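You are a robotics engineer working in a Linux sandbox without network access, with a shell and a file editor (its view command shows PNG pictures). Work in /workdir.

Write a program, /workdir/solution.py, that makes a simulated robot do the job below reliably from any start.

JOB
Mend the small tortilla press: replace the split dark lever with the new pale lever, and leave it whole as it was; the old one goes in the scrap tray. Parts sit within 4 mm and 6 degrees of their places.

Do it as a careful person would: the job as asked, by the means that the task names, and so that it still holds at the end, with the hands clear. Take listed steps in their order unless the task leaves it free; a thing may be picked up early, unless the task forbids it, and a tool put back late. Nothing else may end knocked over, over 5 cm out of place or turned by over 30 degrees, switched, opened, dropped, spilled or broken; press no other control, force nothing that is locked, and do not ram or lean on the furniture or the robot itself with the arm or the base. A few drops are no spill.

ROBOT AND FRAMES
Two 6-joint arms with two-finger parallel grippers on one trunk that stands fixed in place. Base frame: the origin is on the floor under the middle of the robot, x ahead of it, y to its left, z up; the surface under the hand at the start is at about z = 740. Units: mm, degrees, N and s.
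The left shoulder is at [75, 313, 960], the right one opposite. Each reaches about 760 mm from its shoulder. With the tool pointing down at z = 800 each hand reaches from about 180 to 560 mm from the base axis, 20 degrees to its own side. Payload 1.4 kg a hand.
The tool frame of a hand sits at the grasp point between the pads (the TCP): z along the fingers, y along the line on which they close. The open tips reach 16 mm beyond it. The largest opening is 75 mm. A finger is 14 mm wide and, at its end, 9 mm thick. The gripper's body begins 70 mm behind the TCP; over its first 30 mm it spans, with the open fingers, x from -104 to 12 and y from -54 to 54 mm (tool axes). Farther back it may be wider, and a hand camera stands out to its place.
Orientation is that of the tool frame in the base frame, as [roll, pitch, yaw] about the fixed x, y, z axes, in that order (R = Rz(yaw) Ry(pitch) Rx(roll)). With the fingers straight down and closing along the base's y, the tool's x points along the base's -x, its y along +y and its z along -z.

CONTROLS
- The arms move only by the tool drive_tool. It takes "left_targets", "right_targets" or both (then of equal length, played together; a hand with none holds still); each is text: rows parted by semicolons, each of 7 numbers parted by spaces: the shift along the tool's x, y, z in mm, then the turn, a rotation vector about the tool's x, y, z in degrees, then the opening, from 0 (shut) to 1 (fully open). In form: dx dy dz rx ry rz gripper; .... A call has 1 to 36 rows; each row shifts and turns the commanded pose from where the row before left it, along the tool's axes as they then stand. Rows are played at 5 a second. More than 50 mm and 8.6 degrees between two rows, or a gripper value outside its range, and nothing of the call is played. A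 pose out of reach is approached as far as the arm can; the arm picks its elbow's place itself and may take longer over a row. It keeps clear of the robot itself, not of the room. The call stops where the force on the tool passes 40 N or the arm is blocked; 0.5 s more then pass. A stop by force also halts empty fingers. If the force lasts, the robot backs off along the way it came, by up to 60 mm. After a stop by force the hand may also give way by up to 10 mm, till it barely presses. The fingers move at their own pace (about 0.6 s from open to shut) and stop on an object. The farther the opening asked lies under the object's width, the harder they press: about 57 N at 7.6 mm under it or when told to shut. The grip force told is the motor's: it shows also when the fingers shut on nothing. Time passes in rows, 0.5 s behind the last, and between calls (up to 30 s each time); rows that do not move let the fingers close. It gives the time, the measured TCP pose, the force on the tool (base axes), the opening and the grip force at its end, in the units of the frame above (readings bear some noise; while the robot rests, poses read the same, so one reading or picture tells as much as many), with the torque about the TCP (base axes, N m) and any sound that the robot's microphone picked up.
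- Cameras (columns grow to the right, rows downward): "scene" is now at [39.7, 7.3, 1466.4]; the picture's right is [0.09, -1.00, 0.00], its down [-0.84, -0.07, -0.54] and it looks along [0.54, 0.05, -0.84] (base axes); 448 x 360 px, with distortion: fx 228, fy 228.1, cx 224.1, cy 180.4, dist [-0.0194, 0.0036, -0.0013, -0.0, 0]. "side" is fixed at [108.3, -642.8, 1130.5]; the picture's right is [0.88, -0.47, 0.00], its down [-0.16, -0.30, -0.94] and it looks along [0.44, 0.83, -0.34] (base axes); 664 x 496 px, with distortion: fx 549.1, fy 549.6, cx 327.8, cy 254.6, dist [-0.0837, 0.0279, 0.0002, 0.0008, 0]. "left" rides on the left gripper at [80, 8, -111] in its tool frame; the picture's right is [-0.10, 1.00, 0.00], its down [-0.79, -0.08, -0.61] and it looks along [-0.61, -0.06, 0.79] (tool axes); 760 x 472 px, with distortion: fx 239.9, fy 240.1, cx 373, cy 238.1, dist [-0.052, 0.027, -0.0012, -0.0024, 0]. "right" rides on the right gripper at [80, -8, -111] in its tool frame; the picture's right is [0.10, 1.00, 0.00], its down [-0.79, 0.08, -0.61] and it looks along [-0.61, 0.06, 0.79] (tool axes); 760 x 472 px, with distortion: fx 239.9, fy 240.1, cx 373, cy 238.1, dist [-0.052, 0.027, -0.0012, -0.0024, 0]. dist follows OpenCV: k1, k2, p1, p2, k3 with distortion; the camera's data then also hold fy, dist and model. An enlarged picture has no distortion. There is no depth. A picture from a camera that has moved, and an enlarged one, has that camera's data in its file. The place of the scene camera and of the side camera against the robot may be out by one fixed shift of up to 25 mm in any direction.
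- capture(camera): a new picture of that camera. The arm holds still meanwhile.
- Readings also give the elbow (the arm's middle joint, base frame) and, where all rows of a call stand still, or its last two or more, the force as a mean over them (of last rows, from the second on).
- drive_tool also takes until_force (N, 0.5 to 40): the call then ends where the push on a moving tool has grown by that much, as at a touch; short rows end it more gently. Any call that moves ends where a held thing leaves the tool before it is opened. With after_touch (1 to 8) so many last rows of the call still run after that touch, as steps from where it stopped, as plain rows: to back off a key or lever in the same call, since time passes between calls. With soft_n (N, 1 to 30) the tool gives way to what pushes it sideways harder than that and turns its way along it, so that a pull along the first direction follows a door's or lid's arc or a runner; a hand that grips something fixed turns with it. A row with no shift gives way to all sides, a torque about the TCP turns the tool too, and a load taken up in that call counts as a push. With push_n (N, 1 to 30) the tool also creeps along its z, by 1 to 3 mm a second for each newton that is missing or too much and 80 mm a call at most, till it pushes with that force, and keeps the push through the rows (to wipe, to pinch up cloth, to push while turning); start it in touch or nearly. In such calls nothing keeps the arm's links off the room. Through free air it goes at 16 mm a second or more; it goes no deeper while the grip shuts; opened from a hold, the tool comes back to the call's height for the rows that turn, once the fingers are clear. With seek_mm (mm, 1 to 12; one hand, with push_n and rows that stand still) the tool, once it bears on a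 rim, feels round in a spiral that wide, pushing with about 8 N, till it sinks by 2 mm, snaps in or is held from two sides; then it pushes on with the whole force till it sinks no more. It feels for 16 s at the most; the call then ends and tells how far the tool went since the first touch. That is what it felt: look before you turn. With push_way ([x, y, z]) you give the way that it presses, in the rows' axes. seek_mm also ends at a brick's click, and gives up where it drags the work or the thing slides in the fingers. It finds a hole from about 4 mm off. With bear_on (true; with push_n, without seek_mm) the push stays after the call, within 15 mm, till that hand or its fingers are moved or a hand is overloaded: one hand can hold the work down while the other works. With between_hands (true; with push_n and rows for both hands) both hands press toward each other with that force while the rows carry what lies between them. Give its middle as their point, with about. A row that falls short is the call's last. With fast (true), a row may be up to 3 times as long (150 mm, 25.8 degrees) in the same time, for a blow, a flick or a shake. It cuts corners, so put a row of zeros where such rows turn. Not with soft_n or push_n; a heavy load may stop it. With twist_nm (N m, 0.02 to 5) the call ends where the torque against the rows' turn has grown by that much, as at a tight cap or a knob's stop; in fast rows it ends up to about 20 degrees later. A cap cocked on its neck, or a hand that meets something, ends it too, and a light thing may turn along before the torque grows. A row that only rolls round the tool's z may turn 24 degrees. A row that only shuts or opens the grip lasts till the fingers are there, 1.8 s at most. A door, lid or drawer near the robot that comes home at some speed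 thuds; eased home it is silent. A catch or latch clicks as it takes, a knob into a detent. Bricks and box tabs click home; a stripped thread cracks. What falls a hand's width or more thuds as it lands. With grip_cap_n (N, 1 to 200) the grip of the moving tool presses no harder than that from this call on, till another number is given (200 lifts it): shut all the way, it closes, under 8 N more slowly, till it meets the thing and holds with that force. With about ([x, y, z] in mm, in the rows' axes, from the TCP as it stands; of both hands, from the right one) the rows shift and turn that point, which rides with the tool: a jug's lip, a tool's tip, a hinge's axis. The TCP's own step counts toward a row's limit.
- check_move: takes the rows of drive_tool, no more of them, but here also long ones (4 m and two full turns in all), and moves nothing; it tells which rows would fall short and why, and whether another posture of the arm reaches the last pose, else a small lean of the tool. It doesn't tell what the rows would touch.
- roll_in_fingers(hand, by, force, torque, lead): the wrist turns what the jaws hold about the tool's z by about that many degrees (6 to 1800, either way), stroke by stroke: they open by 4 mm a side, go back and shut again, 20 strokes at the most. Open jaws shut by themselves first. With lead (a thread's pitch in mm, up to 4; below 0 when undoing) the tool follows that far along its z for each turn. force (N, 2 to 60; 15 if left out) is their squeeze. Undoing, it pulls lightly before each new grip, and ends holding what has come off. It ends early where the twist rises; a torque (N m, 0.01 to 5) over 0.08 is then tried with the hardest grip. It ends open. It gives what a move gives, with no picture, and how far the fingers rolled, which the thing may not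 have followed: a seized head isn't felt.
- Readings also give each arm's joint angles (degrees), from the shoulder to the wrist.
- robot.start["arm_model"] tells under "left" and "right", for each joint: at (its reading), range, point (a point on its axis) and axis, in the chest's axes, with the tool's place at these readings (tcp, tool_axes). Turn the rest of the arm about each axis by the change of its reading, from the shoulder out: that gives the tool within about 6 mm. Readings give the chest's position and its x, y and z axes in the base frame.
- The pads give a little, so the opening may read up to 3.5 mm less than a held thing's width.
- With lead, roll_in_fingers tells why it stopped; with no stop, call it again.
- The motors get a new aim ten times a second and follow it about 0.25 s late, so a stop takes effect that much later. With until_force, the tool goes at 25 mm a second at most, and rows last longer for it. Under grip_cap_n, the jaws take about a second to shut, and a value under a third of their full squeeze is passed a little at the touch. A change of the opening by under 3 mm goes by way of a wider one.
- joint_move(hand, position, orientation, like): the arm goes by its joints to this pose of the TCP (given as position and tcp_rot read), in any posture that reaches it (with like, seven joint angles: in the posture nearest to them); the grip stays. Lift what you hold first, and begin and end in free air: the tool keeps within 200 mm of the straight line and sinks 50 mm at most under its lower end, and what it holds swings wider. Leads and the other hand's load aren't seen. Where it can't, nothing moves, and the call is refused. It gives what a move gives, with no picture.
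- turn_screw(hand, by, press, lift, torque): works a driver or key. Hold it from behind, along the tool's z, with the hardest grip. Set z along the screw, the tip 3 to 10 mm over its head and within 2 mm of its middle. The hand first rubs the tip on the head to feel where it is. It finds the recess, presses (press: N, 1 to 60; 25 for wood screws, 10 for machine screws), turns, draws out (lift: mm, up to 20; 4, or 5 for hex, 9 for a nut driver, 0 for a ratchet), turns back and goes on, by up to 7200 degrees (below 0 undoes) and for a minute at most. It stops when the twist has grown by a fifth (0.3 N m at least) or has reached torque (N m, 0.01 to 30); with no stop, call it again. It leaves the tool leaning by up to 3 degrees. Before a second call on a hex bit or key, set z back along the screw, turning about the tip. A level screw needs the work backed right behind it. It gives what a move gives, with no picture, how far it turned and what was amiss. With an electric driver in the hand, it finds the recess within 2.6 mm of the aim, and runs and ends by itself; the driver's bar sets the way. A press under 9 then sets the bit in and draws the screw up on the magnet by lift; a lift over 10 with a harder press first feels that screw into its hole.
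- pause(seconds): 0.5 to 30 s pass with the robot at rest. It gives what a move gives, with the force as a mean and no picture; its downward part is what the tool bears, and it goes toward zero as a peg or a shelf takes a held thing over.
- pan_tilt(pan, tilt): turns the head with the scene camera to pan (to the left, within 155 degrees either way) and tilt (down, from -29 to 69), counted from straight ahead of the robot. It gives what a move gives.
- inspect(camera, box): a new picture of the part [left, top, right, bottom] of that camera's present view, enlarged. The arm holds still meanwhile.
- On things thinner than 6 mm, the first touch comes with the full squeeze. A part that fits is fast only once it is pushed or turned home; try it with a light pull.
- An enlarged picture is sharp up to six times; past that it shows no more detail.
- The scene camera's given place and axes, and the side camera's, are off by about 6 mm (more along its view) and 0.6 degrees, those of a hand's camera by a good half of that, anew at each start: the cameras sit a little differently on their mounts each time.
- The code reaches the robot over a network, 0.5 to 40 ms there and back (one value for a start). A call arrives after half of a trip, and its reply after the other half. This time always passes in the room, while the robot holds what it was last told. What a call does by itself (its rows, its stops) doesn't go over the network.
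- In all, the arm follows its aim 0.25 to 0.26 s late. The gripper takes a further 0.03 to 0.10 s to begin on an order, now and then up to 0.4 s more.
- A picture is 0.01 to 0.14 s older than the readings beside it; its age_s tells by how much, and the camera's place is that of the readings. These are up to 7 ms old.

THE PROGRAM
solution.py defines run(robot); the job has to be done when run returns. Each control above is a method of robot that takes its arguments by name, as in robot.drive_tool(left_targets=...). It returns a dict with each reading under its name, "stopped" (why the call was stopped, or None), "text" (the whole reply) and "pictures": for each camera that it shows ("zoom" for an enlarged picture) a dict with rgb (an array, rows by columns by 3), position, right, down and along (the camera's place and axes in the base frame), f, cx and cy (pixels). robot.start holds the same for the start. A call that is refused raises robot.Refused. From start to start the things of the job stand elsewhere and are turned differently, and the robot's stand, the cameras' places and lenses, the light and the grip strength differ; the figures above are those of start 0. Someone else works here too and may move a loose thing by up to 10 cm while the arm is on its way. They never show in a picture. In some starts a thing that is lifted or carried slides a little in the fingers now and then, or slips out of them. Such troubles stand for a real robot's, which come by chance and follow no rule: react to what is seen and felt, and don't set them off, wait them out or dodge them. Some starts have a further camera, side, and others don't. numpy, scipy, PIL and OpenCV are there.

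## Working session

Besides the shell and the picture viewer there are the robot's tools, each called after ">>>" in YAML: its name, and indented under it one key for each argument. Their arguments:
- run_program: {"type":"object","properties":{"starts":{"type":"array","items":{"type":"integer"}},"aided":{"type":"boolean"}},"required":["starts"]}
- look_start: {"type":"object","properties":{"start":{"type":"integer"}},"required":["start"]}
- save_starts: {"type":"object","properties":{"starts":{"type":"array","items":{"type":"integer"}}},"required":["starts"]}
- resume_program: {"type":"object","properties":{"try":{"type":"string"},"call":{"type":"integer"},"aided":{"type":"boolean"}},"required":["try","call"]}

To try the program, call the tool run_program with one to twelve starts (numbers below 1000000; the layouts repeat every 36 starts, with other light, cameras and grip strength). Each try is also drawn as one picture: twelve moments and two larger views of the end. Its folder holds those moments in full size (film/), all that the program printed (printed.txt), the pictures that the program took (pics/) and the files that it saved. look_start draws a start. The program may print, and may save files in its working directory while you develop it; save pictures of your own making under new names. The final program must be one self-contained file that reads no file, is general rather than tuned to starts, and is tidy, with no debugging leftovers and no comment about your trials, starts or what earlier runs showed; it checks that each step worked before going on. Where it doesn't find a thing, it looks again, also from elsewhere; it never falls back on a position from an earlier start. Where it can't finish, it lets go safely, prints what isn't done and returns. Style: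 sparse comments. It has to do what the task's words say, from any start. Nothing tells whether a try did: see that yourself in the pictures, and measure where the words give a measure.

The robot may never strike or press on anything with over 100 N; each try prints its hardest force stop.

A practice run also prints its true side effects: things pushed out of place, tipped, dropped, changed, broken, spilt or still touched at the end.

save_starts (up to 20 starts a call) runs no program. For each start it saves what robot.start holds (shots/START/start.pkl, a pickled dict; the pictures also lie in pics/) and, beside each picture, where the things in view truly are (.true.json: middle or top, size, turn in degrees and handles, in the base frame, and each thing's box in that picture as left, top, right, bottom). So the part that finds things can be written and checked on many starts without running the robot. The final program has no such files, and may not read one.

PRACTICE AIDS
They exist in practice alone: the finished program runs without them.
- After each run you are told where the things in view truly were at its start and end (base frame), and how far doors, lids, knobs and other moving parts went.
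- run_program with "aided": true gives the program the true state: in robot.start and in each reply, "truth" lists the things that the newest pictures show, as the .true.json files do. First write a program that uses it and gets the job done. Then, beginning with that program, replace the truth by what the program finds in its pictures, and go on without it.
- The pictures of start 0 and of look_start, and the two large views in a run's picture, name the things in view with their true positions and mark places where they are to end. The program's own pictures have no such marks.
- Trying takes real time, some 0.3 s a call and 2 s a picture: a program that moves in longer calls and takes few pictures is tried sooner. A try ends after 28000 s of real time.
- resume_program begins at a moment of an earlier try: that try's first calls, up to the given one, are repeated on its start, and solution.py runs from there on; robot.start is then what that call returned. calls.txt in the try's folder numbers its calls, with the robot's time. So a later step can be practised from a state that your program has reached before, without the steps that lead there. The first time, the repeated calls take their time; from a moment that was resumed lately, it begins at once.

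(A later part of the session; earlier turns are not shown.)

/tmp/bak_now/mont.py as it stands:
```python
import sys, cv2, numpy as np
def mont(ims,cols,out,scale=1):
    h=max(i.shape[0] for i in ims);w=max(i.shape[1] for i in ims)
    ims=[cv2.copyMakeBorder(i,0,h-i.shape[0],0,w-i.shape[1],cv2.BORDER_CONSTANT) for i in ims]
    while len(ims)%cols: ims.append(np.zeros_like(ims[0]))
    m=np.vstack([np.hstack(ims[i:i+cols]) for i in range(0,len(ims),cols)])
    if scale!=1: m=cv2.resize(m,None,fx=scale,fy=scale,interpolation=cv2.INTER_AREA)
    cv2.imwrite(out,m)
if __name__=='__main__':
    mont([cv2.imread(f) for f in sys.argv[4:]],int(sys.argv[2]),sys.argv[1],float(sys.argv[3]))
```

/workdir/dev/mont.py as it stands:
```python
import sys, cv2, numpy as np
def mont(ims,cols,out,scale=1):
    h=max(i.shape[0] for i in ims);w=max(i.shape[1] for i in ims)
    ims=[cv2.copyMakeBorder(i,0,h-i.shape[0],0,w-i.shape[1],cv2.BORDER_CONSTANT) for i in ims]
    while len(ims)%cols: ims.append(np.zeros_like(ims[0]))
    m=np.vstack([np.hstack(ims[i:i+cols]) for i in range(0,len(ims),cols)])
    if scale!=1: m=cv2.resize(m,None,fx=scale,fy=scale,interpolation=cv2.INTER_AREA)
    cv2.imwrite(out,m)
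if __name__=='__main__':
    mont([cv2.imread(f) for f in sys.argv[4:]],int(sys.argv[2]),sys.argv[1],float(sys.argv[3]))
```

>>> run_program:
  starts: [90,91,85,96,97,98,99,100,101,102,103,104]
  aided: true

```text
start 90: the program ran to its end; ended at 582 s after 305 calls; force stops 0; side effects: none; picture: runs/038_start90/film.png
truly, at the start (base frame, mm): small tortilla press middle [533.0, 69.0, 798.0], turned -50.0 degrees; new pale lever middle [547.0, -141.0, 754.0], turned 6.0 degrees; red-knobbed pivot pin middle [449.0, 155.0, 838.0], turned -50.0 degrees; split dark lever middle [543.0, 57.0, 838.0], turned -50.0 degrees; mend tray top [512.0, -250.0, 744.0], turned -90.0 degrees; small tortilla press lid middle [526.0, 74.0, 797.0], turned to -0.0 degrees (shut 0.0, open 105.0); scrap tray middle [512.0, -250.0, 757.0], turned -90.0 degrees
truly, at the end (base frame, mm): small tortilla press middle [533.0, 69.0, 798.0], turned -50.0 degrees; new pale lever middle [543.0, 57.0, 838.0], turned -50.0 degrees; red-knobbed pivot pin middle [449.0, 155.0, 838.0], turned -50.0 degrees; split dark lever middle [513.0, -254.0, 758.0], turned -179.0 degrees; mend tray top [512.0, -250.0, 744.0], turned -90.0 degrees; scrap tray middle [512.0, -250.0, 757.0], turned -90.0 degrees
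truly, parts that move: small tortilla press lid turns from 0 (shut) to 105 (open) degrees: -0 at the start, -0 to -0 on the way, -0 at the end
DROP old 2 18 [319. 173. 940.]
t160 scrap Setback: drop.
t165 survey Setback: the right arm fell short: out of reach.
t241 scrap Setback: no clear way for the right hand.
Done: the pale lever is pinned in the press and the dark one lies in the scrap tray.

start 91: the program ran to its end; ended at 532 s after 305 calls; force stops 0; side effects: none; picture: runs/038_start91/film.png
truly, at the start (base frame, mm): small tortilla press middle [438.0, 68.0, 798.0], turned -84.0 degrees; new pale lever middle [252.0, -33.0, 754.0], turned -74.0 degrees; red-knobbed pivot pin middle [416.0, 187.0, 838.0], turned -84.0 degrees; split dark lever middle [439.0, 53.0, 838.0], turned -84.0 degrees; mend tray top [362.0, -300.0, 744.0], turned -90.0 degrees; small tortilla press lid middle [435.0, 76.0, 797.0], turned to -0.0 degrees (shut 0.0, open 105.0); scrap tray middle [362.0, -300.0, 757.0], turned -90.0 degrees; leaflet middle [672.0, 2.0, 873.0], turned -85.0 degrees
truly, at the end (base frame, mm): small tortilla press middle [437.0, 68.0, 798.0], turned -84.0 degrees; new pale lever middle [440.0, 54.0, 838.0], turned -84.0 degrees; red-knobbed pivot pin middle [416.0, 187.0, 838.0], turned -83.0 degrees; split dark lever middle [357.0, -299.0, 758.0], turned -180.0 degrees; mend tray top [362.0, -300.0, 744.0], turned -90.0 degrees; scrap tray middle [362.0, -300.0, 757.0], turned -90.0 degrees
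truly, parts that move: small tortilla press lid turns from 0 (shut) to 105 (open) degrees: -0 at the start, -0 to -0 on the way, -0 at the end
DROP old 1 12 [ 401.   19. 1006.]
t129 scrap Setback: drop.
t195 grasp Setback: the hand doesn't get to the dark lever.
Done: the pale lever is pinned in the press and the dark one lies in the scrap tray.

start 85: the program ran to its end; ended at 526 s after 321 calls; force stops 0; side effects: none; picture: runs/038_start85/film.png
truly, at the start (base frame, mm): small tortilla press middle [537.0, 56.0, 798.0], turned -72.0 degrees; new pale lever middle [511.0, -180.0, 754.0], turned 172.0 degrees; red-knobbed pivot pin middle [493.0, 168.0, 838.0], turned -72.0 degrees; split dark lever middle [542.0, 41.0, 838.0], turned -72.0 degrees; mend tray top [512.0, -300.0, 744.0], turned -90.0 degrees; small tortilla press lid middle [533.0, 63.0, 797.0], turned to -0.0 degrees (shut 0.0, open 105.0); scrap tray middle [512.0, -300.0, 757.0], turned -90.0 degrees
truly, at the end (base frame, mm): small tortilla press middle [537.0, 56.0, 798.0], turned -72.0 degrees; new pale lever middle [541.0, 41.0, 838.0], turned -73.0 degrees; red-knobbed pivot pin middle [493.0, 168.0, 838.0], turned -72.0 degrees; split dark lever middle [515.0, -299.0, 758.0], turned -180.0 degrees; mend tray top [512.0, -300.0, 744.0], turned -90.0 degrees; scrap tray middle [512.0, -300.0, 757.0], turned -90.0 degrees
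truly, parts that move: small tortilla press lid turns from 0 (shut) to 105 (open) degrees: -0 at the start, -0 to -0 on the way, -0 at the end
DROP old 1 19 [428.  81. 972.]
t119 lay Setback: drop.
Done: the pale lever is pinned in the press and the dark one lies in the scrap tray.

start 96: the program ran to its end; ended at 829 s after 452 calls; force stops 0; side effects: none; picture: runs/038_start96/film.png
truly, at the start (base frame, mm): small tortilla press middle [558.0, 182.0, 798.0], turned -101.0 degrees; new pale lever middle [506.0, -64.0, 754.0], turned 170.0 degrees; red-knobbed pivot pin middle [573.0, 301.0, 838.0], turned -101.0 degrees; split dark lever middle [555.0, 167.0, 838.0], turned -101.0 degrees; mend tray top [512.0, -200.0, 744.0], turned -90.0 degrees; scrap tray middle [512.0, -200.0, 757.0], turned -90.0 degrees; small tortilla press lid middle [558.0, 190.0, 797.0], turned to -0.0 degrees (shut 0.0, open 105.0)
truly, at the end (base frame, mm): small tortilla press middle [536.0, 188.0, 798.0], turned -101.0 degrees; new pale lever middle [534.0, 172.0, 838.0], turned -101.0 degrees; red-knobbed pivot pin middle [551.0, 307.0, 838.0], turned -101.0 degrees; split dark lever middle [509.0, -202.0, 758.0], turned -180.0 degrees; mend tray top [512.0, -200.0, 744.0], turned -90.0 degrees; scrap tray middle [512.0, -200.0, 757.0], turned -90.0 degrees
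truly, parts that move: small tortilla press lid turns from 0 (shut) to 105 (open) degrees: -0 at the start, -0 to 1.1 on the way, -0 at the end
t178 grasp Setback: the dark lever isn't where it was.
t240 grasp Setback: the hand doesn't get to the dark lever.
t312 see_load Setback: the dark lever has left the fingers.
t367 grasp Setback: the hand doesn't get to the dark lever.
t431 grasp Setback: the hand doesn't get to the dark lever.
DROP old 3 15 [401.  74. 907.]
t502 scrap Setback: drop.
Done: the pale lever is pinned in the press and the dark one lies in the scrap tray.

start 97: the program ran to its end; ended at 393 s after 222 calls; force stops 0; side effects: none; picture: runs/038_start97/film.png
truly, at the start (base frame, mm): small tortilla press middle [519.0, 202.0, 798.0], turned -60.0 degrees; new pale lever middle [469.0, -42.0, 754.0], turned -7.0 degrees; red-knobbed pivot pin middle [451.0, 301.0, 838.0], turned -60.0 degrees; split dark lever middle [527.0, 188.0, 838.0], turned -60.0 degrees; mend tray top [512.0, -150.0, 744.0], turned -90.0 degrees; scrap tray middle [512.0, -150.0, 757.0], turned -90.0 degrees; small tortilla press lid middle [513.0, 208.0, 797.0], turned to -0.0 degrees (shut 0.0, open 105.0)
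truly, at the end (base frame, mm): small tortilla press middle [519.0, 202.0, 798.0], turned -60.0 degrees; new pale lever middle [528.0, 188.0, 838.0], turned -60.0 degrees; red-knobbed pivot pin middle [451.0, 301.0, 838.0], turned -59.0 degrees; split dark lever middle [512.0, -153.0, 758.0], turned -179.0 degrees; mend tray top [512.0, -150.0, 744.0], turned -90.0 degrees; small tortilla press lid middle [513.0, 208.0, 797.0], turned to -0.0 degrees (shut 0.0, open 105.0)
truly, parts that move: small tortilla press lid turns from 0 (shut) to 105 (open) degrees: -0 at the start, -0 to -0 on the way, -0 at the end
DROP new 3 11 [454.  79. 850.]
t203 seat Setback: drop.
Done: the pale lever is pinned in the press and the dark one lies in the scrap tray.

start 98: the program ran to its end; ended at 490 s after 271 calls; force stops 0; side effects: none; picture: runs/038_start98/film.png
truly, at the start (base frame, mm): small tortilla press middle [392.0, 112.0, 798.0], turned -138.0 degrees; new pale lever middle [399.0, -107.0, 754.0], turned -1.0 degrees; red-knobbed pivot pin middle [476.0, 199.0, 838.0], turned -138.0 degrees; split dark lever middle [381.0, 102.0, 838.0], turned -138.0 degrees; mend tray top [412.0, -200.0, 744.0], turned -90.0 degrees; small tortilla press lid middle [397.0, 119.0, 797.0], turned to -0.0 degrees (shut 0.0, open 105.0); scrap tray middle [412.0, -200.0, 757.0], turned -90.0 degrees
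truly, at the end (base frame, mm): small tortilla press middle [392.0, 112.0, 798.0], turned -138.0 degrees; new pale lever middle [380.0, 103.0, 838.0], turned -139.0 degrees; red-knobbed pivot pin middle [476.0, 198.0, 838.0], turned -138.0 degrees; split dark lever middle [411.0, -200.0, 758.0], turned 180.0 degrees; mend tray top [411.0, -195.0, 744.0], turned -91.0 degrees; scrap tray middle [411.0, -195.0, 757.0], turned -91.0 degrees; small tortilla press lid middle [397.0, 119.0, 797.0], turned to -0.0 degrees (shut 0.0, open 105.0)
truly, parts that move: small tortilla press lid turns from 0 (shut) to 105 (open) degrees: -0 at the start, -0 to -0 on the way, -0 at the end
DROP new 2 12 [452. -55. 804.]
t182 lay Setback: drop.
Done: the pale lever is pinned in the press and the dark one lies in the scrap tray.

start 99: the program ran to its end; ended at 406 s after 222 calls; force stops 0; side effects: none; picture: runs/038_start99/film.png
truly, at the start (base frame, mm): small tortilla press middle [519.0, 181.0, 798.0], turned -83.0 degrees; new pale lever middle [434.0, -73.0, 754.0], turned -1.0 degrees; red-knobbed pivot pin middle [497.0, 299.0, 838.0], turned -83.0 degrees; split dark lever middle [521.0, 166.0, 838.0], turned -83.0 degrees; mend tray top [462.0, -200.0, 744.0], turned -90.0 degrees; scrap tray middle [462.0, -200.0, 757.0], turned -90.0 degrees; small tortilla press lid middle [516.0, 189.0, 797.0], turned to -0.0 degrees (shut 0.0, open 105.0)
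truly, at the end (base frame, mm): small tortilla press middle [519.0, 181.0, 798.0], turned -83.0 degrees; new pale lever middle [521.0, 165.0, 838.0], turned -83.0 degrees; red-knobbed pivot pin middle [498.0, 299.0, 838.0], turned -84.0 degrees; split dark lever middle [461.0, -199.0, 758.0], turned 180.0 degrees; mend tray top [462.0, -200.0, 744.0], turned -90.0 degrees; small tortilla press lid middle [516.0, 189.0, 797.0], turned to -0.0 degrees (shut 0.0, open 105.0); scrap tray middle [462.0, -200.0, 757.0], turned -90.0 degrees
truly, parts that move: small tortilla press lid turns from 0 (shut) to 105 (open) degrees: -0 at the start, -0 to -0 on the way, -0 at the end
DROP new 3 9 [352. -53. 785.]
t215 lift Setback: drop.
Done: the pale lever is pinned in the press and the dark one lies in the scrap tray.

start 100: the program ran to its end; ended at 463 s after 257 calls; force stops 0; side effects: none; picture: runs/038_start100/film.png
truly, at the start (base frame, mm): small tortilla press middle [479.0, 64.0, 798.0], turned -73.0 degrees; new pale lever middle [546.0, -175.0, 754.0], turned -2.0 degrees; red-knobbed pivot pin middle [436.0, 176.0, 838.0], turned -73.0 degrees; split dark lever middle [483.0, 49.0, 838.0], turned -73.0 degrees; mend tray top [512.0, -300.0, 744.0], turned -90.0 degrees; small tortilla press lid middle [475.0, 71.0, 797.0], turned to -0.0 degrees (shut 0.0, open 105.0); scrap tray middle [512.0, -300.0, 757.0], turned -90.0 degrees
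truly, at the end (base frame, mm): small tortilla press middle [479.0, 64.0, 798.0], turned -73.0 degrees; new pale lever middle [484.0, 49.0, 838.0], turned -73.0 degrees; red-knobbed pivot pin middle [436.0, 176.0, 838.0], turned -73.0 degrees; split dark lever middle [511.0, -299.0, 758.0], turned 180.0 degrees; mend tray top [512.0, -300.0, 744.0], turned -90.0 degrees; scrap tray middle [512.0, -300.0, 757.0], turned -90.0 degrees
truly, parts that move: small tortilla press lid turns from 0 (shut) to 105 (open) degrees: -0 at the start, -0 to -0 on the way, -0 at the end
DROP old 2 14 [343. -27. 915.]
t159 scrap Setback: drop.
Done: the pale lever is pinned in the press and the dark one lies in the scrap tray.

start 101: the program ran to its end; ended at 742 s after 404 calls; force stops 0; side effects: none; picture: runs/038_start101/film.png
truly, at the start (base frame, mm): small tortilla press middle [477.0, 212.0, 798.0], turned -57.0 degrees; new pale lever middle [435.0, -8.0, 754.0], turned 9.0 degrees; red-knobbed pivot pin middle [405.0, 307.0, 838.0], turned -57.0 degrees; split dark lever middle [486.0, 199.0, 838.0], turned -57.0 degrees; mend tray top [462.0, -150.0, 744.0], turned -90.0 degrees; small tortilla press lid middle [471.0, 217.0, 797.0], turned to -0.0 degrees (shut 0.0, open 105.0); scrap tray middle [462.0, -150.0, 757.0], turned -90.0 degrees
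truly, at the end (base frame, mm): small tortilla press middle [477.0, 212.0, 798.0], turned -57.0 degrees; new pale lever middle [485.0, 198.0, 838.0], turned -58.0 degrees; red-knobbed pivot pin middle [405.0, 308.0, 838.0], turned -57.0 degrees; split dark lever middle [463.0, -144.0, 758.0], turned 2.0 degrees; mend tray top [462.0, -150.0, 744.0], turned -90.0 degrees; small tortilla press lid middle [471.0, 217.0, 797.0], turned to -0.0 degrees (shut 0.0, open 105.0); scrap tray middle [462.0, -150.0, 757.0], turned -90.0 degrees
truly, parts that move: small tortilla press lid turns from 0 (shut) to 105 (open) degrees: -0 at the start, -0 to -0 on the way, -0 at the end
DROP old 1 12 [471. 180. 903.]
t131 scrap Setback: drop.
t161 grasp Setback: the dark lever isn't where it was.
t198 grasp Setback: the dark lever isn't where it was.
t236 grasp Setback: the dark lever isn't where it was.
t271 grasp Setback: the dark lever isn't where it was.
t301 grasp Setback: the dark lever isn't where it was.
t336 grasp Setback: the dark lever isn't where it was.
t373 grasp Setback: the dark lever isn't where it was.
t409 grasp Setback: the dark lever isn't where it was.
t443 grasp Setback: the dark lever isn't where it was.
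Done: the pale lever is pinned in the press and the dark one lies in the scrap tray.

start 102: the program ran to its end; ended at 419 s after 194 calls; force stops 0; side effects: mend lever old was dropped, not set down; picture: runs/038_start102/film.png
truly, at the start (base frame, mm): small tortilla press middle [495.0, 195.0, 798.0], turned -58.0 degrees; new pale lever middle [423.0, -37.0, 754.0], turned -8.0 degrees; red-knobbed pivot pin middle [424.0, 292.0, 838.0], turned -58.0 degrees; split dark lever middle [504.0, 182.0, 838.0], turned -58.0 degrees; mend tray top [462.0, -150.0, 744.0], turned -90.0 degrees; small tortilla press lid middle [489.0, 201.0, 797.0], turned to -0.0 degrees (shut 0.0, open 105.0); scrap tray middle [462.0, -150.0, 757.0], turned -90.0 degrees
truly, at the end (base frame, mm): small tortilla press middle [495.0, 195.0, 798.0], turned -58.0 degrees; new pale lever middle [423.0, -35.0, 754.0], turned -7.0 degrees; red-knobbed pivot pin middle [377.0, 262.0, 835.0], turned -58.0 degrees; split dark lever middle [466.0, -77.0, 754.0], turned -2.0 degrees; mend tray top [462.0, -151.0, 744.0], turned -90.0 degrees; small tortilla press lid middle [489.0, 201.0, 797.0], turned to -0.0 degrees (shut 0.0, open 105.0)
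truly, parts that move: small tortilla press lid turns from 0 (shut) to 105 (open) degrees: -0 at the start, -0 to -0 on the way, -0 at the end
DROP old 1 26 [ 371. -147.  854.]
t120 scrap Setback: drop.
t147 move_lever Setback: no way found to move the dark lever.
t170 move_lever Setback: no way found to move the dark lever.
t197 move_lever Setback: no way found to move the dark lever.
t221 move_lever Setback: no way found to move the dark lever.
t244 move_lever Setback: no way found to move the dark lever.
t275 move_lever Setback: no way found to move the dark lever.
t302 move_lever Setback: no way found to move the dark lever.
t325 move_lever Setback: no way found to move the dark lever.
t348 move_lever Setback: no way found to move the dark lever.
t371 move_lever Setback: no way found to move the dark lever.
t401 move_lever Setback: no way found to move the dark lever.
Not done: the dark lever isn't seen in the scrap tray; the pale lever isn't seen in its place; the pin isn't seen to be home.

start 103: the program ran to its end; ended at 450 s after 244 calls; force stops 0; side effects: none; picture: runs/038_start103/film.png
truly, at the start (base frame, mm): small tortilla press middle [507.0, 127.0, 798.0], turned -74.0 degrees; new pale lever middle [440.0, -79.0, 754.0], turned 5.0 degrees; red-knobbed pivot pin middle [466.0, 240.0, 838.0], turned -74.0 degrees; split dark lever middle [512.0, 112.0, 838.0], turned -74.0 degrees; mend tray top [462.0, -250.0, 744.0], turned -90.0 degrees; small tortilla press lid middle [503.0, 134.0, 797.0], turned to -0.0 degrees (shut 0.0, open 105.0); scrap tray middle [462.0, -250.0, 757.0], turned -90.0 degrees
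truly, at the end (base frame, mm): small tortilla press middle [507.0, 127.0, 798.0], turned -74.0 degrees; new pale lever middle [511.0, 112.0, 838.0], turned -74.0 degrees; red-knobbed pivot pin middle [466.0, 240.0, 838.0], turned -74.0 degrees; split dark lever middle [460.0, -253.0, 758.0], turned 180.0 degrees; mend tray top [462.0, -250.0, 744.0], turned -90.0 degrees; scrap tray middle [462.0, -250.0, 757.0], turned -90.0 degrees
truly, parts that move: small tortilla press lid turns from 0 (shut) to 105 (open) degrees: -0 at the start, -0 to -0 on the way, -0 at the end
DROP old 1 24 [305. 144. 853.]
t120 lay Setback: drop.
t198 grasp Setback: the dark lever isn't where it was.
Done: the pale lever is pinned in the press and the dark one lies in the scrap tray.

start 104: the program ran to its end; ended at 693 s after 429 calls; force stops 0; side effects: none; picture: runs/038_start104/film.png
truly, at the start (base frame, mm): small tortilla press middle [504.0, 103.0, 798.0], turned -97.0 degrees; new pale lever middle [440.0, -124.0, 754.0], turned 6.0 degrees; red-knobbed pivot pin middle [511.0, 224.0, 838.0], turned -97.0 degrees; split dark lever middle [502.0, 88.0, 838.0], turned -97.0 degrees; mend tray top [462.0, -250.0, 744.0], turned -90.0 degrees; small tortilla press lid middle [503.0, 112.0, 797.0], turned to -0.0 degrees (shut 0.0, open 105.0); scrap tray middle [462.0, -250.0, 757.0], turned -90.0 degrees
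truly, at the end (base frame, mm): small tortilla press middle [504.0, 104.0, 798.0], turned -97.0 degrees; new pale lever middle [500.0, 88.0, 838.0], turned -98.0 degrees; red-knobbed pivot pin middle [511.0, 224.0, 838.0], turned -97.0 degrees; split dark lever middle [459.0, -246.0, 758.0], turned 180.0 degrees; mend tray top [462.0, -250.0, 744.0], turned -90.0 degrees; scrap tray middle [462.0, -250.0, 757.0], turned -90.0 degrees
truly, parts that move: small tortilla press lid turns from 0 (shut) to 105 (open) degrees: -0 at the start, -0 to -0 on the way, -0 at the end
DROP old 1 15 [445.  -2. 981.]
t117 scrap Setback: drop.
t157 grasp Setback: the dark lever isn't where it was.
t202 grasp Setback: the dark lever isn't where it was.
Done: the pale lever is pinned in the press and the dark one lies in the scrap tray.
```

```bash
cd /workdir/dev; cat lg.py vw.py rv.py; python3 lg.py 38 102 118 175 | cut -c1-200
```

```text
import sys,glob,re
d=glob.glob(f'/workdir/runs/{int(sys.argv[1]):03d}_start{sys.argv[2]}')[0]
for l in open(d+'/log.txt'):
    w=l.split()
    if w and w[0].isdigit() and float(sys.argv[3])<=int(w[0])<=float(sys.argv[4]) and (len(sys.argv)<6 or re.search(sys.argv[5],l)):
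        print(re.sub(r' +',' ',l.rstrip().split('TRUE')[0]).replace('-0.0','0').replace(' 0.0',' 0')[:150])
import sys,glob,cv2
from mont import mont
ims=[]
for a in sys.argv[3:]:
    r,s,n=a.split(':')
    for k in n.split(','): ims.append(cv2.imread(glob.glob(f'/workdir/runs/{int(r):03d}_start{s}')[0]+f'/d{int(k):03d}.jpg'))
mont(ims,int(sys.argv[1]),'/tmp/m.png',float(sys.argv[2]))
from job import *
import pickle
from mont import mont
from t5 import poses
np.set_printoptions(precision=1, suppress=True, linewidth=200)
def load(run,n,start='*'):
    import glob
    d=pickle.load(open(glob.glob(f'/workdir/runs/{run:03d}_start{start}')[0]+f'/d{n:03d}.pkl','rb'))
    p=dict(rgb=cv2.imdecode(d['png'],1),f=d['f'],fy=d['fy'],cx=d['cx'],cy=d['cy'],dist=d['dist'])
    tc=d['tc'][2] if d['pose'][2,3]>1300 else table_colour(p)
    v=View(p,d['pose'],tc);v.hidden=np.unpackbits(d['hidden'])[:v.hidden.size].reshape(v.hidden.shape)*np.uint8(255)
    return v,d
def draw(v,items,k=1,box=None):
    im=cv2.resize(v.rgb[:,:,::-1],None,fx=k,fy=k,interpolation=cv2.INTER_CUBIC)
    for name,T,c,*o in items:
        for u in v.project(v.contour(name,T,o[0] if o else {})[0]): cv2.circle(im,tuple(np.round(((u+.5)*k-.5)*8).astype(int)),8,c,-1,cv2.LINE_AA,3)
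    return im if box is None else im[box[1]*k:box[3]*k,box[0]*k:box[2]*k]
def s6(T): return np.r_[T[:3,3],turn_of(T)]
 120 63 DROP old [ 371.2 -146.9 853.8]
 120 63 !! scrap Trouble('drop')
 120 63 recover
 122 65 let_go left
 123 66 fingers 54.0 54.7 0.1
 125 67 survey
 134 70 hunt press [493.5 176.4 797.9] -58.0 [([495.0, 195.0, 798.0], -58.0)]
 134 70 hunt tray [ 471.3 -164.3 773. ] 0.1 [([462.0, -151.0, 757.0], -90.0)]
 134 70 hunt old [473.2 -90.2 754. ] -1.9 [([466.0, -77.0, 754.0], -2.0)]
 134 71 hunt old [472.8 -91.3 754. ] -2.1 [([466.0, -77.0, 754.0], -2.0)]
 134 71 hunt new [431.1 -47.8 754. ] -7.2 [([423.0, -35.0, 754.0], -7.0)]
 134 72 hunt new [429.9 -48.2 754. ] -7.2 [([423.0, -35.0, 754.0], -7.0)]
 134 73 hole 004 False
 134 73 check_pivot
 147 76 #20 press q0.72 c0.89 d -0.6 -0.3 0.3 -0.4 0.3 -0.3
 147 76 #20 pin q0.82 c0.44 d -0.1 0 0 0 0 -0.1
 147 76 fork out 56.4 
 147 76 move_lever old
 147 76 !! move_lever Trouble('no way found to move the dark lever')
 147 76 recover
 151 78 survey
 157 80 hunt press [493.5 176.4 797.9] -58.0 [([495.0, 195.0, 798.0], -58.0)]
 157 80 hunt tray [ 471.4 -164.4 773. ] 0.1 [([462.0, -151.0, 757.0], -90.0)]
 157 80 hunt old [473.3 -90.3 754. ] -1.9 [([466.0, -77.0, 754.0], -2.0)]
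 157 81 hunt old [472.9 -91.2 754. ] -2.2 [([466.0, -77.0, 754.0], -2.0)]
 157 81 hunt new [431.1 -47.9 754. ] -7.1 [([423.0, -35.0, 754.0], -7.0)]
 157 82 hunt new [429.9 -48.2 754. ] -7.2 [([423.0, -35.0, 754.0], -7.0)]
 157 83 hole 007 False
 157 83 check_pivot
 171 86 #25 press q0.71 c0.91 d 0 0 0.3 0.1 0 -0.3
 171 86 #25 pin q0.85 c0.43 d 0 -0.2 0 0.1 0 0.2
 171 86 fork out 56.5 
 171 86 move_lever old
 171 86 !! move_lever Trouble('no way found to move the dark lever')
 171 86 recover
 174 87 let_go left
 175 88 fingers 64.7 64.5 0.1
```

```bash
cd /workdir/dev; python3 lg.py 38 101 125 240 | cut -c1-200
```

```text
 125 60 settle 0.7 [-0.5 0.3 0.1] F [1.3, 0.2, 0.9]
 127 61 fingers 0 27.7 56.0
 127 61 lift left
 129 63 #15 old q0.94 c0.71 d 0.4 -0.3 -0.1 -0.1 -0.1 0.2
 129 63 hold [62. 0.2 8.2] pitch 35.0 w 27.7 on press -2.8 -4.1 36.7 -1.0 0.8 -0.2
 129 63 scrap left
 132 64 DROP old [470.5 180.2 902.8]
 132 64 !! scrap Trouble('drop')
 132 64 recover
 133 66 survey
 138 68 hunt press [478.4 194.6 797.9] -56.0 [([477.0, 212.0, 798.0], -57.0)]
 138 68 hunt tray [ 482.1 -156.9 773. ] 0.7 [([462.0, -150.0, 757.0], -90.0)]
 138 68 hunt old [522.6 46.9 798.4] -73.5 [([520.0, 40.0, 794.0], -67.0)]
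 138 69 hunt old [532.9 34. 808.4] -67.5 [([520.0, 40.0, 794.0], -67.0)]
 138 69 hunt new [451.9 -18. 754. ] 8.8 [([435.0, -9.0, 754.0], 8.0)]
 138 70 hunt new [450.9 -18. 754. ] 8.8 [([435.0, -9.0, 754.0], 8.0)]
 138 71 hole 000 False
 138 71 check_pivot
 157 74 #20 press q0.74 c0.88 d -0.8 2.6 -0.7 0 0.2 -0.9
 157 74 #20 pin q0.83 c0.44 d -0.2 -0.2 0 0 0 -0.1
 157 74 fork out 57.3 
 157 74 move_lever old
 157 74 plan left x 62.0 tw 0 p 35 from [481.9 157. 825.9] -67 to [ 347.8 -158.4 758. ] 1 scrap
 157 74 grasp left old
 162 77 #21 old q0.55 c0.46 d -1.2 -0.7 2.2 -0.6 0.9 -1.0
 162 77 !! grasp Trouble("the dark lever isn't where it was")
 162 77 recover
 163 78 let_go left
 165 79 fingers 64.3 64.6 0
 166 80 fingers 54.0 54.3 0
 169 82 survey
 174 84 hunt press [478.4 194.6 797.9] -56.0 [([477.0, 212.0, 798.0], -57.0)]
 174 84 hunt tray [ 482.1 -156.8 773. ] 0.7 [([462.0, -150.0, 757.0], -90.0)]
 174 84 hunt old [522.6 46.9 798.4] -73.5 [([520.0, 40.0, 794.0], -67.0)]
 174 85 hunt old [532.9 34.1 808.4] -67.5 [([520.0, 40.0, 794.0], -67.0)]
 174 85 hunt new [451.9 -18. 754. ] 8.8 [([435.0, -9.0, 754.0], 8.0)]
 174 86 hunt new [451.1 -18. 754. ] 8.8 [([435.0, -9.0, 754.0], 8.0)]
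 174 87 hole 000 False
 174 87 check_pivot
 192 90 #26 press q0.76 c0.85 d -1.0 2.5 0 0 0.2 -0.7
 192 90 #26 pin q0.84 c0.44 d 0.2 0.1 0 0 0 0.1
 192 90 fork out 57.2 
 192 90 move_lever old
 192 90 plan left x 62.0 tw 0 p 35 from [481.8 157.1 825.9] -67 to [ 347.8 -158.4 758. ] 1 scrap
 192 90 grasp left old
 198 93 #27 old q0.48 c0.52 d -3.2 -0.6 3.2 0 1.7 -0.1
 198 93 !! grasp Trouble("the dark lever isn't where it was")
 198 93 recover
 200 94 let_go left
 202 95 fingers 64.3 64.4 0.1
 203 96 fingers 54.0 54.2 0
 206 98 survey
 211 100 hunt press [478.4 194.6 797.9] -56.0 [([477.0, 212.0, 798.0], -57.0)]
 211 100 hunt tray [ 482.1 -156.9 773. ] 0.7 [([462.0, -150.0, 757.0], -90.0)]
 211 100 hunt old [522.3 46.7 798.4] -73.3 [([520.0, 40.0, 794.0], -67.0)]
 211 101 hunt old [532.9 34.1 808.4] -67.5 [([520.0, 40.0, 794.0], -67.0)]
 211 101 hunt new [451.9 -18.1 754. ] 8.8 [([435.0, -9.0, 754.0], 8.0)]
 211 102 hunt new [451. -18. 754.] 8.8 [([435.0, -9.0, 754.0], 8.0)]
 211 103 hole 001 False
 211 103 check_pivot
 230 106 #32 press q0.74 c0.92 d -1.2 3.0 -0.1 -0.2 0 -0.9
 230 106 #32 pin q0.84 c0.44 d -0.2 0 0 0 0 0
 230 106 fork out 57.2 
 230 106 move_lever old
 230 106 plan left x 62.0 tw 0 p 40 from [481.8 157.1 825.9] -67 to [ 347.8 -158.5 758. ] 1 scrap
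 230 106 grasp left old
 236 109 #33 old q0.37 c0.30 d 10.8 -5.7 1.5 -0.3 1.4 3.2
 236 109 !! grasp Trouble("the dark lever isn't where it was")
 236 109 recover
 238 110 let_go left
 240 111 fingers 64.2 64.2 0
```

```bash
cd /workdir/dev; python3 vw.py 2 0.9 38:101:17,21,27,33
```

```text
(no output)
```

View /tmp/m.png

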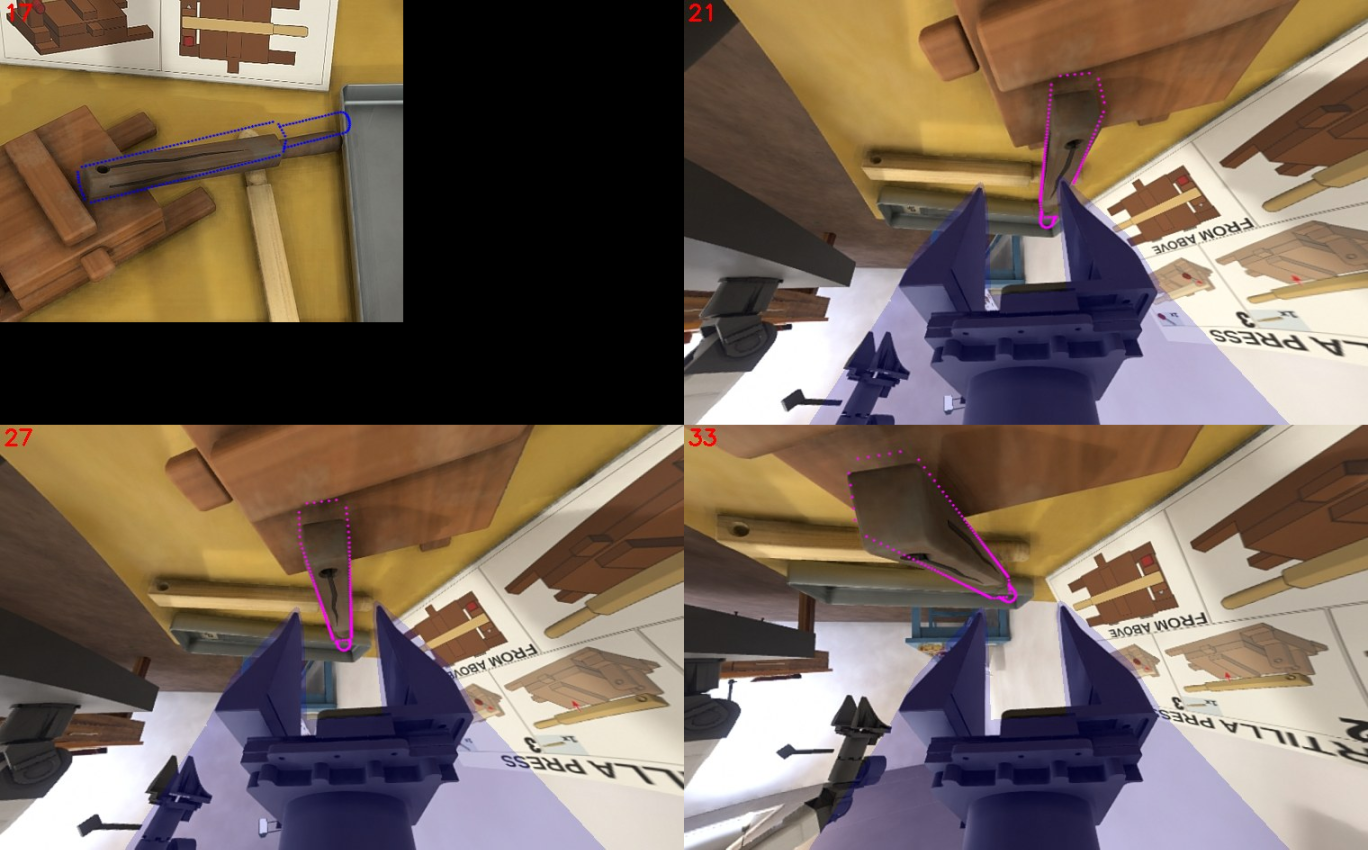

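```bash
cd /workdir/dev; python3 lg.py 38 96 135 440 'plan|!!|hunt old|old q|settle|fingers 0|hold|STOP' | cut -c1-200
```

```text
 145 82 settle 2.2 [ 0.5 -1.5 1.3] F [0.3, 0.7, 0]
 147 83 fingers 0 27.3 50.4
 150 85 #16 old q0.88 c0.90 d -1.0 0.5 -0.7 0 -0.3 -0.3
 150 85 hold [119.9 0.1 6.6] pitch 16.4 w 27.3 on press -0.8 -2.0 34.0 -0.6 -0.7 0.5
 157 87 #17 old q0.91 c0.80 d 1.0 0.3 -1.0 0.1 0.8 -0.1
 157 87 hold [119.9 0.1 9.2] pitch 17.2 w 27.3 on press 48.2 -184.3 -47.2 -0.5 0.8 1.6
 160 89 settle 0.6 [ 0.1 -0.4 0. ] F [-0.4, -0.5, 0.3]
 164 92 plan right x 120.0 tw 180 p 24 from [381. 279.2 754. ] -100 to [ 656.5 -213.3 758. ] -180 scrap
 178 96 #18 old q0.21 c0.28 d -20.9 16.8 7.1 0 0 0.2
 178 96 !! grasp Trouble("the dark lever isn't where it was")
 192 102 hunt old [395.7 185.8 754. ] -93.8 [([387.0, 197.0, 754.0], -94.0)]
 192 103 hunt old [394.7 184.8 754. ] -93.8 [([387.0, 197.0, 754.0], -94.0)]
 205 108 plan right x 160.0 tw 180 p 30 from [403.7 318.8 754. ] -94 to [ 656.5 -213.3 758. ] -180 scrap
 219 112 #24 old q0.79 c0.87 d -2.7 -1.1 -1.2 0 -0.1 0.3
 223 115 #25 old q0.84 c0.85 d -3.9 -2.3 0.9 0 0 0.1
 240 129 settle 7.7 [-3.2 -3.1 -6.2] F [-5.0, -7.8, 2.5]
 240 129 !! grasp Trouble("the hand doesn't get to the dark lever")
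 253 135 hunt old [397.2 186.1 754. ] -93.6 [([388.0, 197.0, 754.0], -94.0)]
 253 136 hunt old [396.2 184.9 754. ] -93.6 [([388.0, 197.0, 754.0], -94.0)]
 267 141 plan right x 160.0 tw 180 p 30 from [404.7 319. 754. ] -94 to [ 656.5 -213.2 758. ] -180 scrap
 281 145 #31 old q0.73 c0.75 d -0.1 -0.4 1.6 -0.1 -0.1 0.6
 289 148 #32 old q0.83 c0.84 d -4.6 -1.3 -1.9 0 -0.1 -0.3
 308 161 settle 4.9 [-1.8 0.3 -4.4] F [-3.5, -4.7, 2.6]
 310 162 fingers 0 27.2 50.9
 312 164 !! see_load Trouble('the dark lever has left the fingers')
 313 165 STOPPED stopped in row 1 (right hand): the held thing left the tool; the commanded pose is now the measured one time: 312.9 / left_position: 
 327 173 hunt old [400.4 177.7 754. ] -93.6 [([391.0, 189.0, 754.0], -94.0)]
 327 174 hunt old [399.4 177.2 754. ] -93.6 [([391.0, 189.0, 754.0], -94.0)]
 341 179 plan right x 160.0 tw 180 p 30 from [407.8 311.2 754. ] -94 to [ 656.5 -213.2 758. ] -180 scrap
 356 183 #38 old q0.70 c0.73 d -1.8 -0.4 -0.6 -0.1 0.1 0.4
 362 186 #39 old q0.85 c0.84 d -3.6 -1.2 0 0 -0.1 -0.1
 367 187 !! grasp Trouble("the hand doesn't get to the dark lever")
 380 193 hunt old [400.4 177.9 754. ] -93.6 [([391.0, 189.0, 754.0], -94.0)]
 380 194 hunt old [399.4 177.2 754. ] -93.6 [([391.0, 189.0, 754.0], -94.0)]
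 392 199 plan right x 160.0 tw 180 p 30 from [407.9 311.2 754. ] -94 to [ 656.6 -213.2 758. ] -180 scrap
 407 203 #45 old q0.73 c0.73 d 0 0.5 0.7 -0.1 -0.1 0.5
 413 206 #46 old q0.85 c0.88 d -5.5 -2.9 -1.8 0 0 -0.1
 432 220 settle 7.2 [-4.3 -2.7 -5. ] F [0.7, 1.8, 2.6]
 432 220 !! grasp Trouble("the hand doesn't get to the dark lever")
```

```bash
cd /workdir/dev; python3 lg.py 38 91 125 260 'plan|!!|hunt old|old q|settle|fingers 0|hold|STOP' | cut -c1-200; echo; python3 lg.py 38 90 155 260 'plan|!!|hunt old|old q|settle|fingers 0|hold|STOP|let_go|recover|survey' | cut -c1-200
```

```text
 125 62 fingers 0 27.6 54.1
 127 64 #14 old q0.88 c0.60 d -1.1 0.9 -0.5 0 0.7 -0.3
 127 64 hold [119.7 -0.3 10.3] pitch 29.8 w 27.6 on press 3.8 -0.8 30.6 -0.5 -0.4 0.3
 130 65 !! scrap Trouble('drop')
 138 69 hunt old [539. -64.2 768.6] -89.9 [([551.0, -70.0, 754.0], -88.0)]
 138 70 hunt old [547.4 -73.3 754. ] -87.4 [([551.0, -70.0, 754.0], -88.0)]
 155 75 plan right x 160.0 tw 180 p 35 from [541.2 60.8 754. ] -87 to [ 494.1 -303.2 758. ] -179 scrap
 172 79 #20 old q0.83 c0.79 d 0.9 2.9 -0.1 0 0 -0.2
 177 82 #21 old q0.90 c0.80 d -3.1 -1.5 -0.8 0 -0.1 0.5
 196 96 settle 7.8 [-3.7 -2.2 -6.2] F [0.4, -0.6, 3.1]
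 196 96 !! grasp Trouble("the hand doesn't get to the dark lever")
 207 102 hunt old [549.2 -71.5 754. ] -87.0 [([551.0, -70.0, 754.0], -88.0)]
 207 103 hunt old [548. -73.4 754. ] -87.5 [([551.0, -70.0, 754.0], -88.0)]
 222 108 plan right x 160.0 tw 180 p 35 from [542.1 60.8 754. ] -87 to [ 494.1 -303.1 758. ] -179 scrap
 237 112 #27 old q0.78 c0.85 d 2.2 0.6 0.5 0 0 -0.3
 242 115 #28 old q0.88 c0.83 d -4.7 1.1 -2.0 0 -0.1 0.7
 249 120 settle 2.4 [1.3 1.5 1. ] F [-7.8, -1.1, 0.2]
 251 121 fingers 0 27.5 53.8
 255 124 settle 4.1 [ 2.3 -0.4 3.3] F [-4.8, -0.9, -1.3]
 255 125 #29 old q0.76 c0.71 d 0.7 -0.2 0.3 0 0.2 0.1
 255 125 hold [160.4 -0. 7.1] pitch 34.6 w 27.5 on press 132.7 108.0 -49.6 -1.0 -0.1 -3.3

 155 81 fingers 0 27.1 57.3
 158 83 #18 old q0.64 c0.58 d 1.1 0.4 2.0 0 1.0 -0.2
 158 83 hold [118.4 0. 9.4] pitch 29.3 w 27.1 on press -180.2 26.6 -36.3 0.6 0.9 -59.3
 161 84 STOPPED stopped in row 9 (right hand): the held thing left the tool; the commanded pose is now the measured one time: 160.7 / left_position: [
 161 84 !! scrap Trouble('drop')
 161 84 recover
 163 86 survey
 166 89 !! survey Trouble('the right arm fell short: out of reach')
 166 89 recover
 167 91 survey
 178 94 hunt old [311.9 204.2 754. ] 5.4 [([295.0, 191.0, 754.0], -174.0)]
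 178 95 hunt old [311.7 203.7 754. ] 5.1 [([295.0, 191.0, 754.0], -174.0)]
 192 100 plan left x 120.0 tw 0 p 0 from [177.9 191.7 754. ] 5 to [303.6 86.3 754. ] 70 relay
 202 103 #24 old q0.67 c0.46 d 70.3 -2.2 -6.5 0 0.1 -0.2
 202 103 plan right x 120.0 tw 0 p 40 from [248.1 195.8 747.5] 5 to [ 381.8 -239.6 758. ] -1 scrap
 224 108 #25 old q0.65 c0.47 d 18.1 5.5 7.7 0 0.1 0.7
 230 111 #26 old q0.80 c0.67 d -2.1 -0.1 2.3 0 0 -0.2
 238 117 settle 1.6 [ 0.9 -0.9 0.2] F [4.5, 10.3, 0.7]
 239 118 fingers 0 27.7 56.6
 242 120 #27 old q0.74 c0.89 d -1.1 -0.1 -0.5 0 -1.0 0.1
 242 120 hold [119.6 -0.2 5.6] pitch 39.7 w 27.7 on press -154.4 -140.4 -50.1 0.2 -1.0 56.1
 242 120 !! scrap Trouble('no clear way for the right hand')
 242 120 recover
 253 125 #28 old q0.45 c0.92 d 32.9 0 -26.8 0 -11.0 0
 253 125 hold [119.6 -0.2 5.6] pitch 39.7 w 27.7 on press -87.2 -149.8 -32.9 0 -0.4 91.1
 260 130 settle 3.7 [-2.5 -2.2 -1.5] F [0.3, 0.4, 0.3]
 260 130 let_go right
```

```bash
cd /workdir/dev; python3 vw.py 2 0.9 38:96:25,46 38:91:21,28; ls ../runs/038_start96/film | head -30; cat shapes.py
```

```text
00_0s.png
01_24s.png
02_63s.png
03_91s.png
04_134s.png
05_180s.png
06_257s.png
07_327s.png
08_459s.png
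09_573s.png
10_753s.png
11_829s.png
from geo import *


# ---------------------------------------------------------------- shapes
# An edge sample is a row: point, tangent, the normals of its two faces, rounding radius.

def spaced(a, b, step):
    n = max(3, int((b - a) / step))
    return a + (b - a) * (np.arange(n) + 0.5) / n


class Box:
    def __init__(self, x, y, z, rounding=3.4):
        self.lo, self.hi = np.array([x, y, z], float).T
        self.rounding = rounding

    def edges(self, step):
        lo, hi, axes, rows = self.lo + self.rounding, self.hi - self.rounding, np.eye(3), []
        for a, b, c in ((0, 1, 2), (1, 2, 0), (2, 0, 1)):
            for sb, at_b in ((-1, lo[b]), (1, hi[b])):
                for sc, at_c in ((-1, lo[c]), (1, hi[c])):
                    rows += [[*(s * axes[a] + at_b * axes[b] + at_c * axes[c]), *axes[a], *sb * axes[b],
                              *sc * axes[c], self.rounding] for s in spaced(lo[a], hi[a], step)]
        return rows

    def hides(self, eye, points):
        d, inset = points - eye + 1e-7, 0.3 * self.rounding
        t0, t1 = (self.lo + inset - eye) / d, (self.hi - inset - eye) / d
        near, far = np.minimum(t0, t1).max(1), np.maximum(t0, t1).min(1)
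        return (near < far) & (near < 1) & (far > 0)

    def distance(self, points):
        return np.linalg.norm(points - np.clip(points, self.lo, self.hi), axis=-1)


class Rod:
    def __init__(self, axis, span, radius, rounding):
        self.axis, self.span, self.radius, self.rounding = axis, span, radius, rounding

    def edges(self, step):
        t, u, w = np.roll(np.eye(3), -self.axis, axis=0)
        a, b = self.span[0] + self.rounding, self.span[1] - self.rounding
        rows = [[*s * t, *t, *n1, *n2, self.radius]
                for s in spaced(a, b, step) for n1, n2 in ((u, w), (w, -u), (-u, -w), (-w, u))]
        for angle in spaced(0, 2 * np.pi, 0.6 * step / self.radius):
            radial = np.cos(angle) * u + np.sin(angle) * w
            rows += [[*(s * t + radial * (self.radius - self.rounding)), *np.cross(t, radial), *radial, *side * t,
                      self.rounding] for s, side in ((a, -1), (b, 1))]
        return rows

    def hides(self, eye, points):
        d, across = points - eye + 1e-7, [i for i in range(3) if i != self.axis]
        a, b = (d[:, across] ** 2).sum(1), d[:, across] @ eye[across]
        root = np.sqrt(np.maximum(b * b - a * (eye[across] @ eye[across] - (self.radius - 0.3) ** 2), 0))
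        t0, t1 = ((s - eye[self.axis]) / d[:, self.axis] for s in (self.span[0] + 0.5, self.span[1] - 0.5))
        near, far = np.maximum((-b - root) / a, np.minimum(t0, t1)), np.minimum((root - b) / a, np.maximum(t0, t1))
        return (near < far) & (near < 1) & (far > 0)

    def distance(self, points):
        along, off = points[..., self.axis], np.linalg.norm(np.delete(points, self.axis, -1), axis=-1)
        return np.hypot(along - np.clip(along, *self.span), np.maximum(off - self.radius, 0))


class Body:
    def __init__(self, shapes, step, visible=None, inset=3):
        self.shapes, self.visible = shapes, visible or shapes
        parts = [np.array(s.edges(step)) for s in self.visible]
        self.edges = np.vstack(parts)
        self.owner = np.concatenate([np.full(len(p), i) for i, p in enumerate(parts)])
        lo, hi = self.edges[:, :3].min(0) - 3, self.edges[:, :3].max(0) + 3
        self.middle, self.corners = (lo + hi) / 2, np.stack(np.meshgrid(*zip(lo, hi)), -1).reshape(-1, 3)
        lengthwise = np.abs(self.edges[:, 3]) > 0.9
        some = np.vstack([rows[np.linspace(0, len(rows) - 1, 30).astype(int)]
                          for rows in (self.edges, self.edges[~lengthwise])])
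        self.inside = some[:, :3] - (some[:, 6:9] + some[:, 9:12]) * inset
        self.around = np.array([[[x, y, self.middle[2]] for x in np.linspace(lo[0], hi[0], 8)] for y in (lo[1] - 20, hi[1] + 20)]
                               + [[[x, y, self.middle[2]] for y in np.linspace(lo[1] + 4, hi[1] - 4, 8)] for x in (lo[0] - 10, hi[0] + 10)])

    def hides(self, eye, points):
        return np.any([s.hides(eye, points) for s in self.shapes], axis=0)

    def distance(self, points):
        return np.min([s.distance(points) for s in self.shapes], axis=0)

    def gap(self, poses, balls):
        return (self.distance(spread(poses, balls[:, :3])) - balls[:, 3]).min(-1)

    def outline(self, eye):
        """Points, tangents and outward normals of the contours seen from eye."""
        p, t, n1, n2, r = np.split(self.edges, [3, 6, 9, 12], axis=1)
        keep = ((p - eye) * n1).sum(1) * ((p - eye) * n2).sum(1) < 0
        p, t, out, r, owner = p[keep], t[keep], (n1 + n2)[keep], r[keep], self.owner[keep]
        n = unit(np.cross(t, p - eye))
        n *= np.sign((n * out).sum(1, keepdims=True))
        p = p + r * n
        seen = ~np.any([s.hides(eye, p + 0.5 * n) & (owner != i) for i, s in enumerate(self.visible)], axis=0)
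        return p[seen], t[seen], n[seen]


# Press, lever and pin share one frame when assembled: the origin is the pivot,
# x runs to the lever's handle, y is the way the pin goes in, z is up.
PIVOT_HEIGHT = 98.0
LID_HANDLE = Box((98.5, 125.5), (-114.5, -80), (-50.6, -35.8))
PRESS = Body([Box((-22, 262), (-82, -50), (-98, -84)), Box((-22, 262), (50, 82), (-98, -84)),
              Box((27, 197), (-85, 85), (-84, -58.5)), Box((27, 197), (-85, 85), (-56.5, -32)),
              Box((94, 130), (-74, 74), (-33, -14)), LID_HANDLE, Box((-20, 20), (-65, 65), (-84, -58)),
              Box((-17, 17), (-33, -15), (-60, 17.7)), Box((-17, 17), (15, 33), (-60, 17.7))], 4)
LEVER = Body([Box((-16, 205), (-14, 14), (-14, 14), 3.1), Rod(0, (196, 287), 11.8, 5.5)], 4)
LEVER_ENDS = np.array([[-16, 0, 14], [287, 0, 0]])
LEVER_SPINE = np.outer(np.linspace(-4, 275, 15), X)
LEVER_BALLS = np.c_[LEVER_SPINE, np.full(len(LEVER_SPINE), 15)]
BALANCE = 121.0
PIN = Body([Rod(1, (-57.5, -33.5), 12, 3.2), Rod(1, (-36, 40), 4.5, 2.5)], 2)
TRAY = Body([Box((-180, 180), (-52.5, 52.5), (0, 4), 1.2)]
            + [Box((-180, 180), (side - 1.5, side + 1.5), (0, 35), 1.2) for side in (-51, 51)]
            + [Box((side - 1.5, side + 1.5), (-52.5, 52.5), (0, 35), 1.2) for side in (-178.5, 178.5)], 6,
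            [Box((-180, 180), (-52.5, 52.5), (31, 35), 1.5)], (7, 7, 0))  # its outer walls mirror the table
TABLE = 740.0
BODIES = {"press": PRESS, "old": LEVER, "new": LEVER, "pin": PIN, "tray": TRAY,
          "leaflet": Body([Box((0, 150), (-210, 210), (-30, 297))], 100),
          "table": Body([Box((0, 1000), (-800, 800), (0, TABLE))], 300),
          "robot": Body([Box((-200, 166), (-600, 600), (0, 854)), Box((-200, 104), (200, 400), (0, 980)),
                         Box((-200, 104), (-400, -200), (0, 980))], 300)}
ROBOT_EDGE = np.array([162.0, 0.0, 856.0])
```

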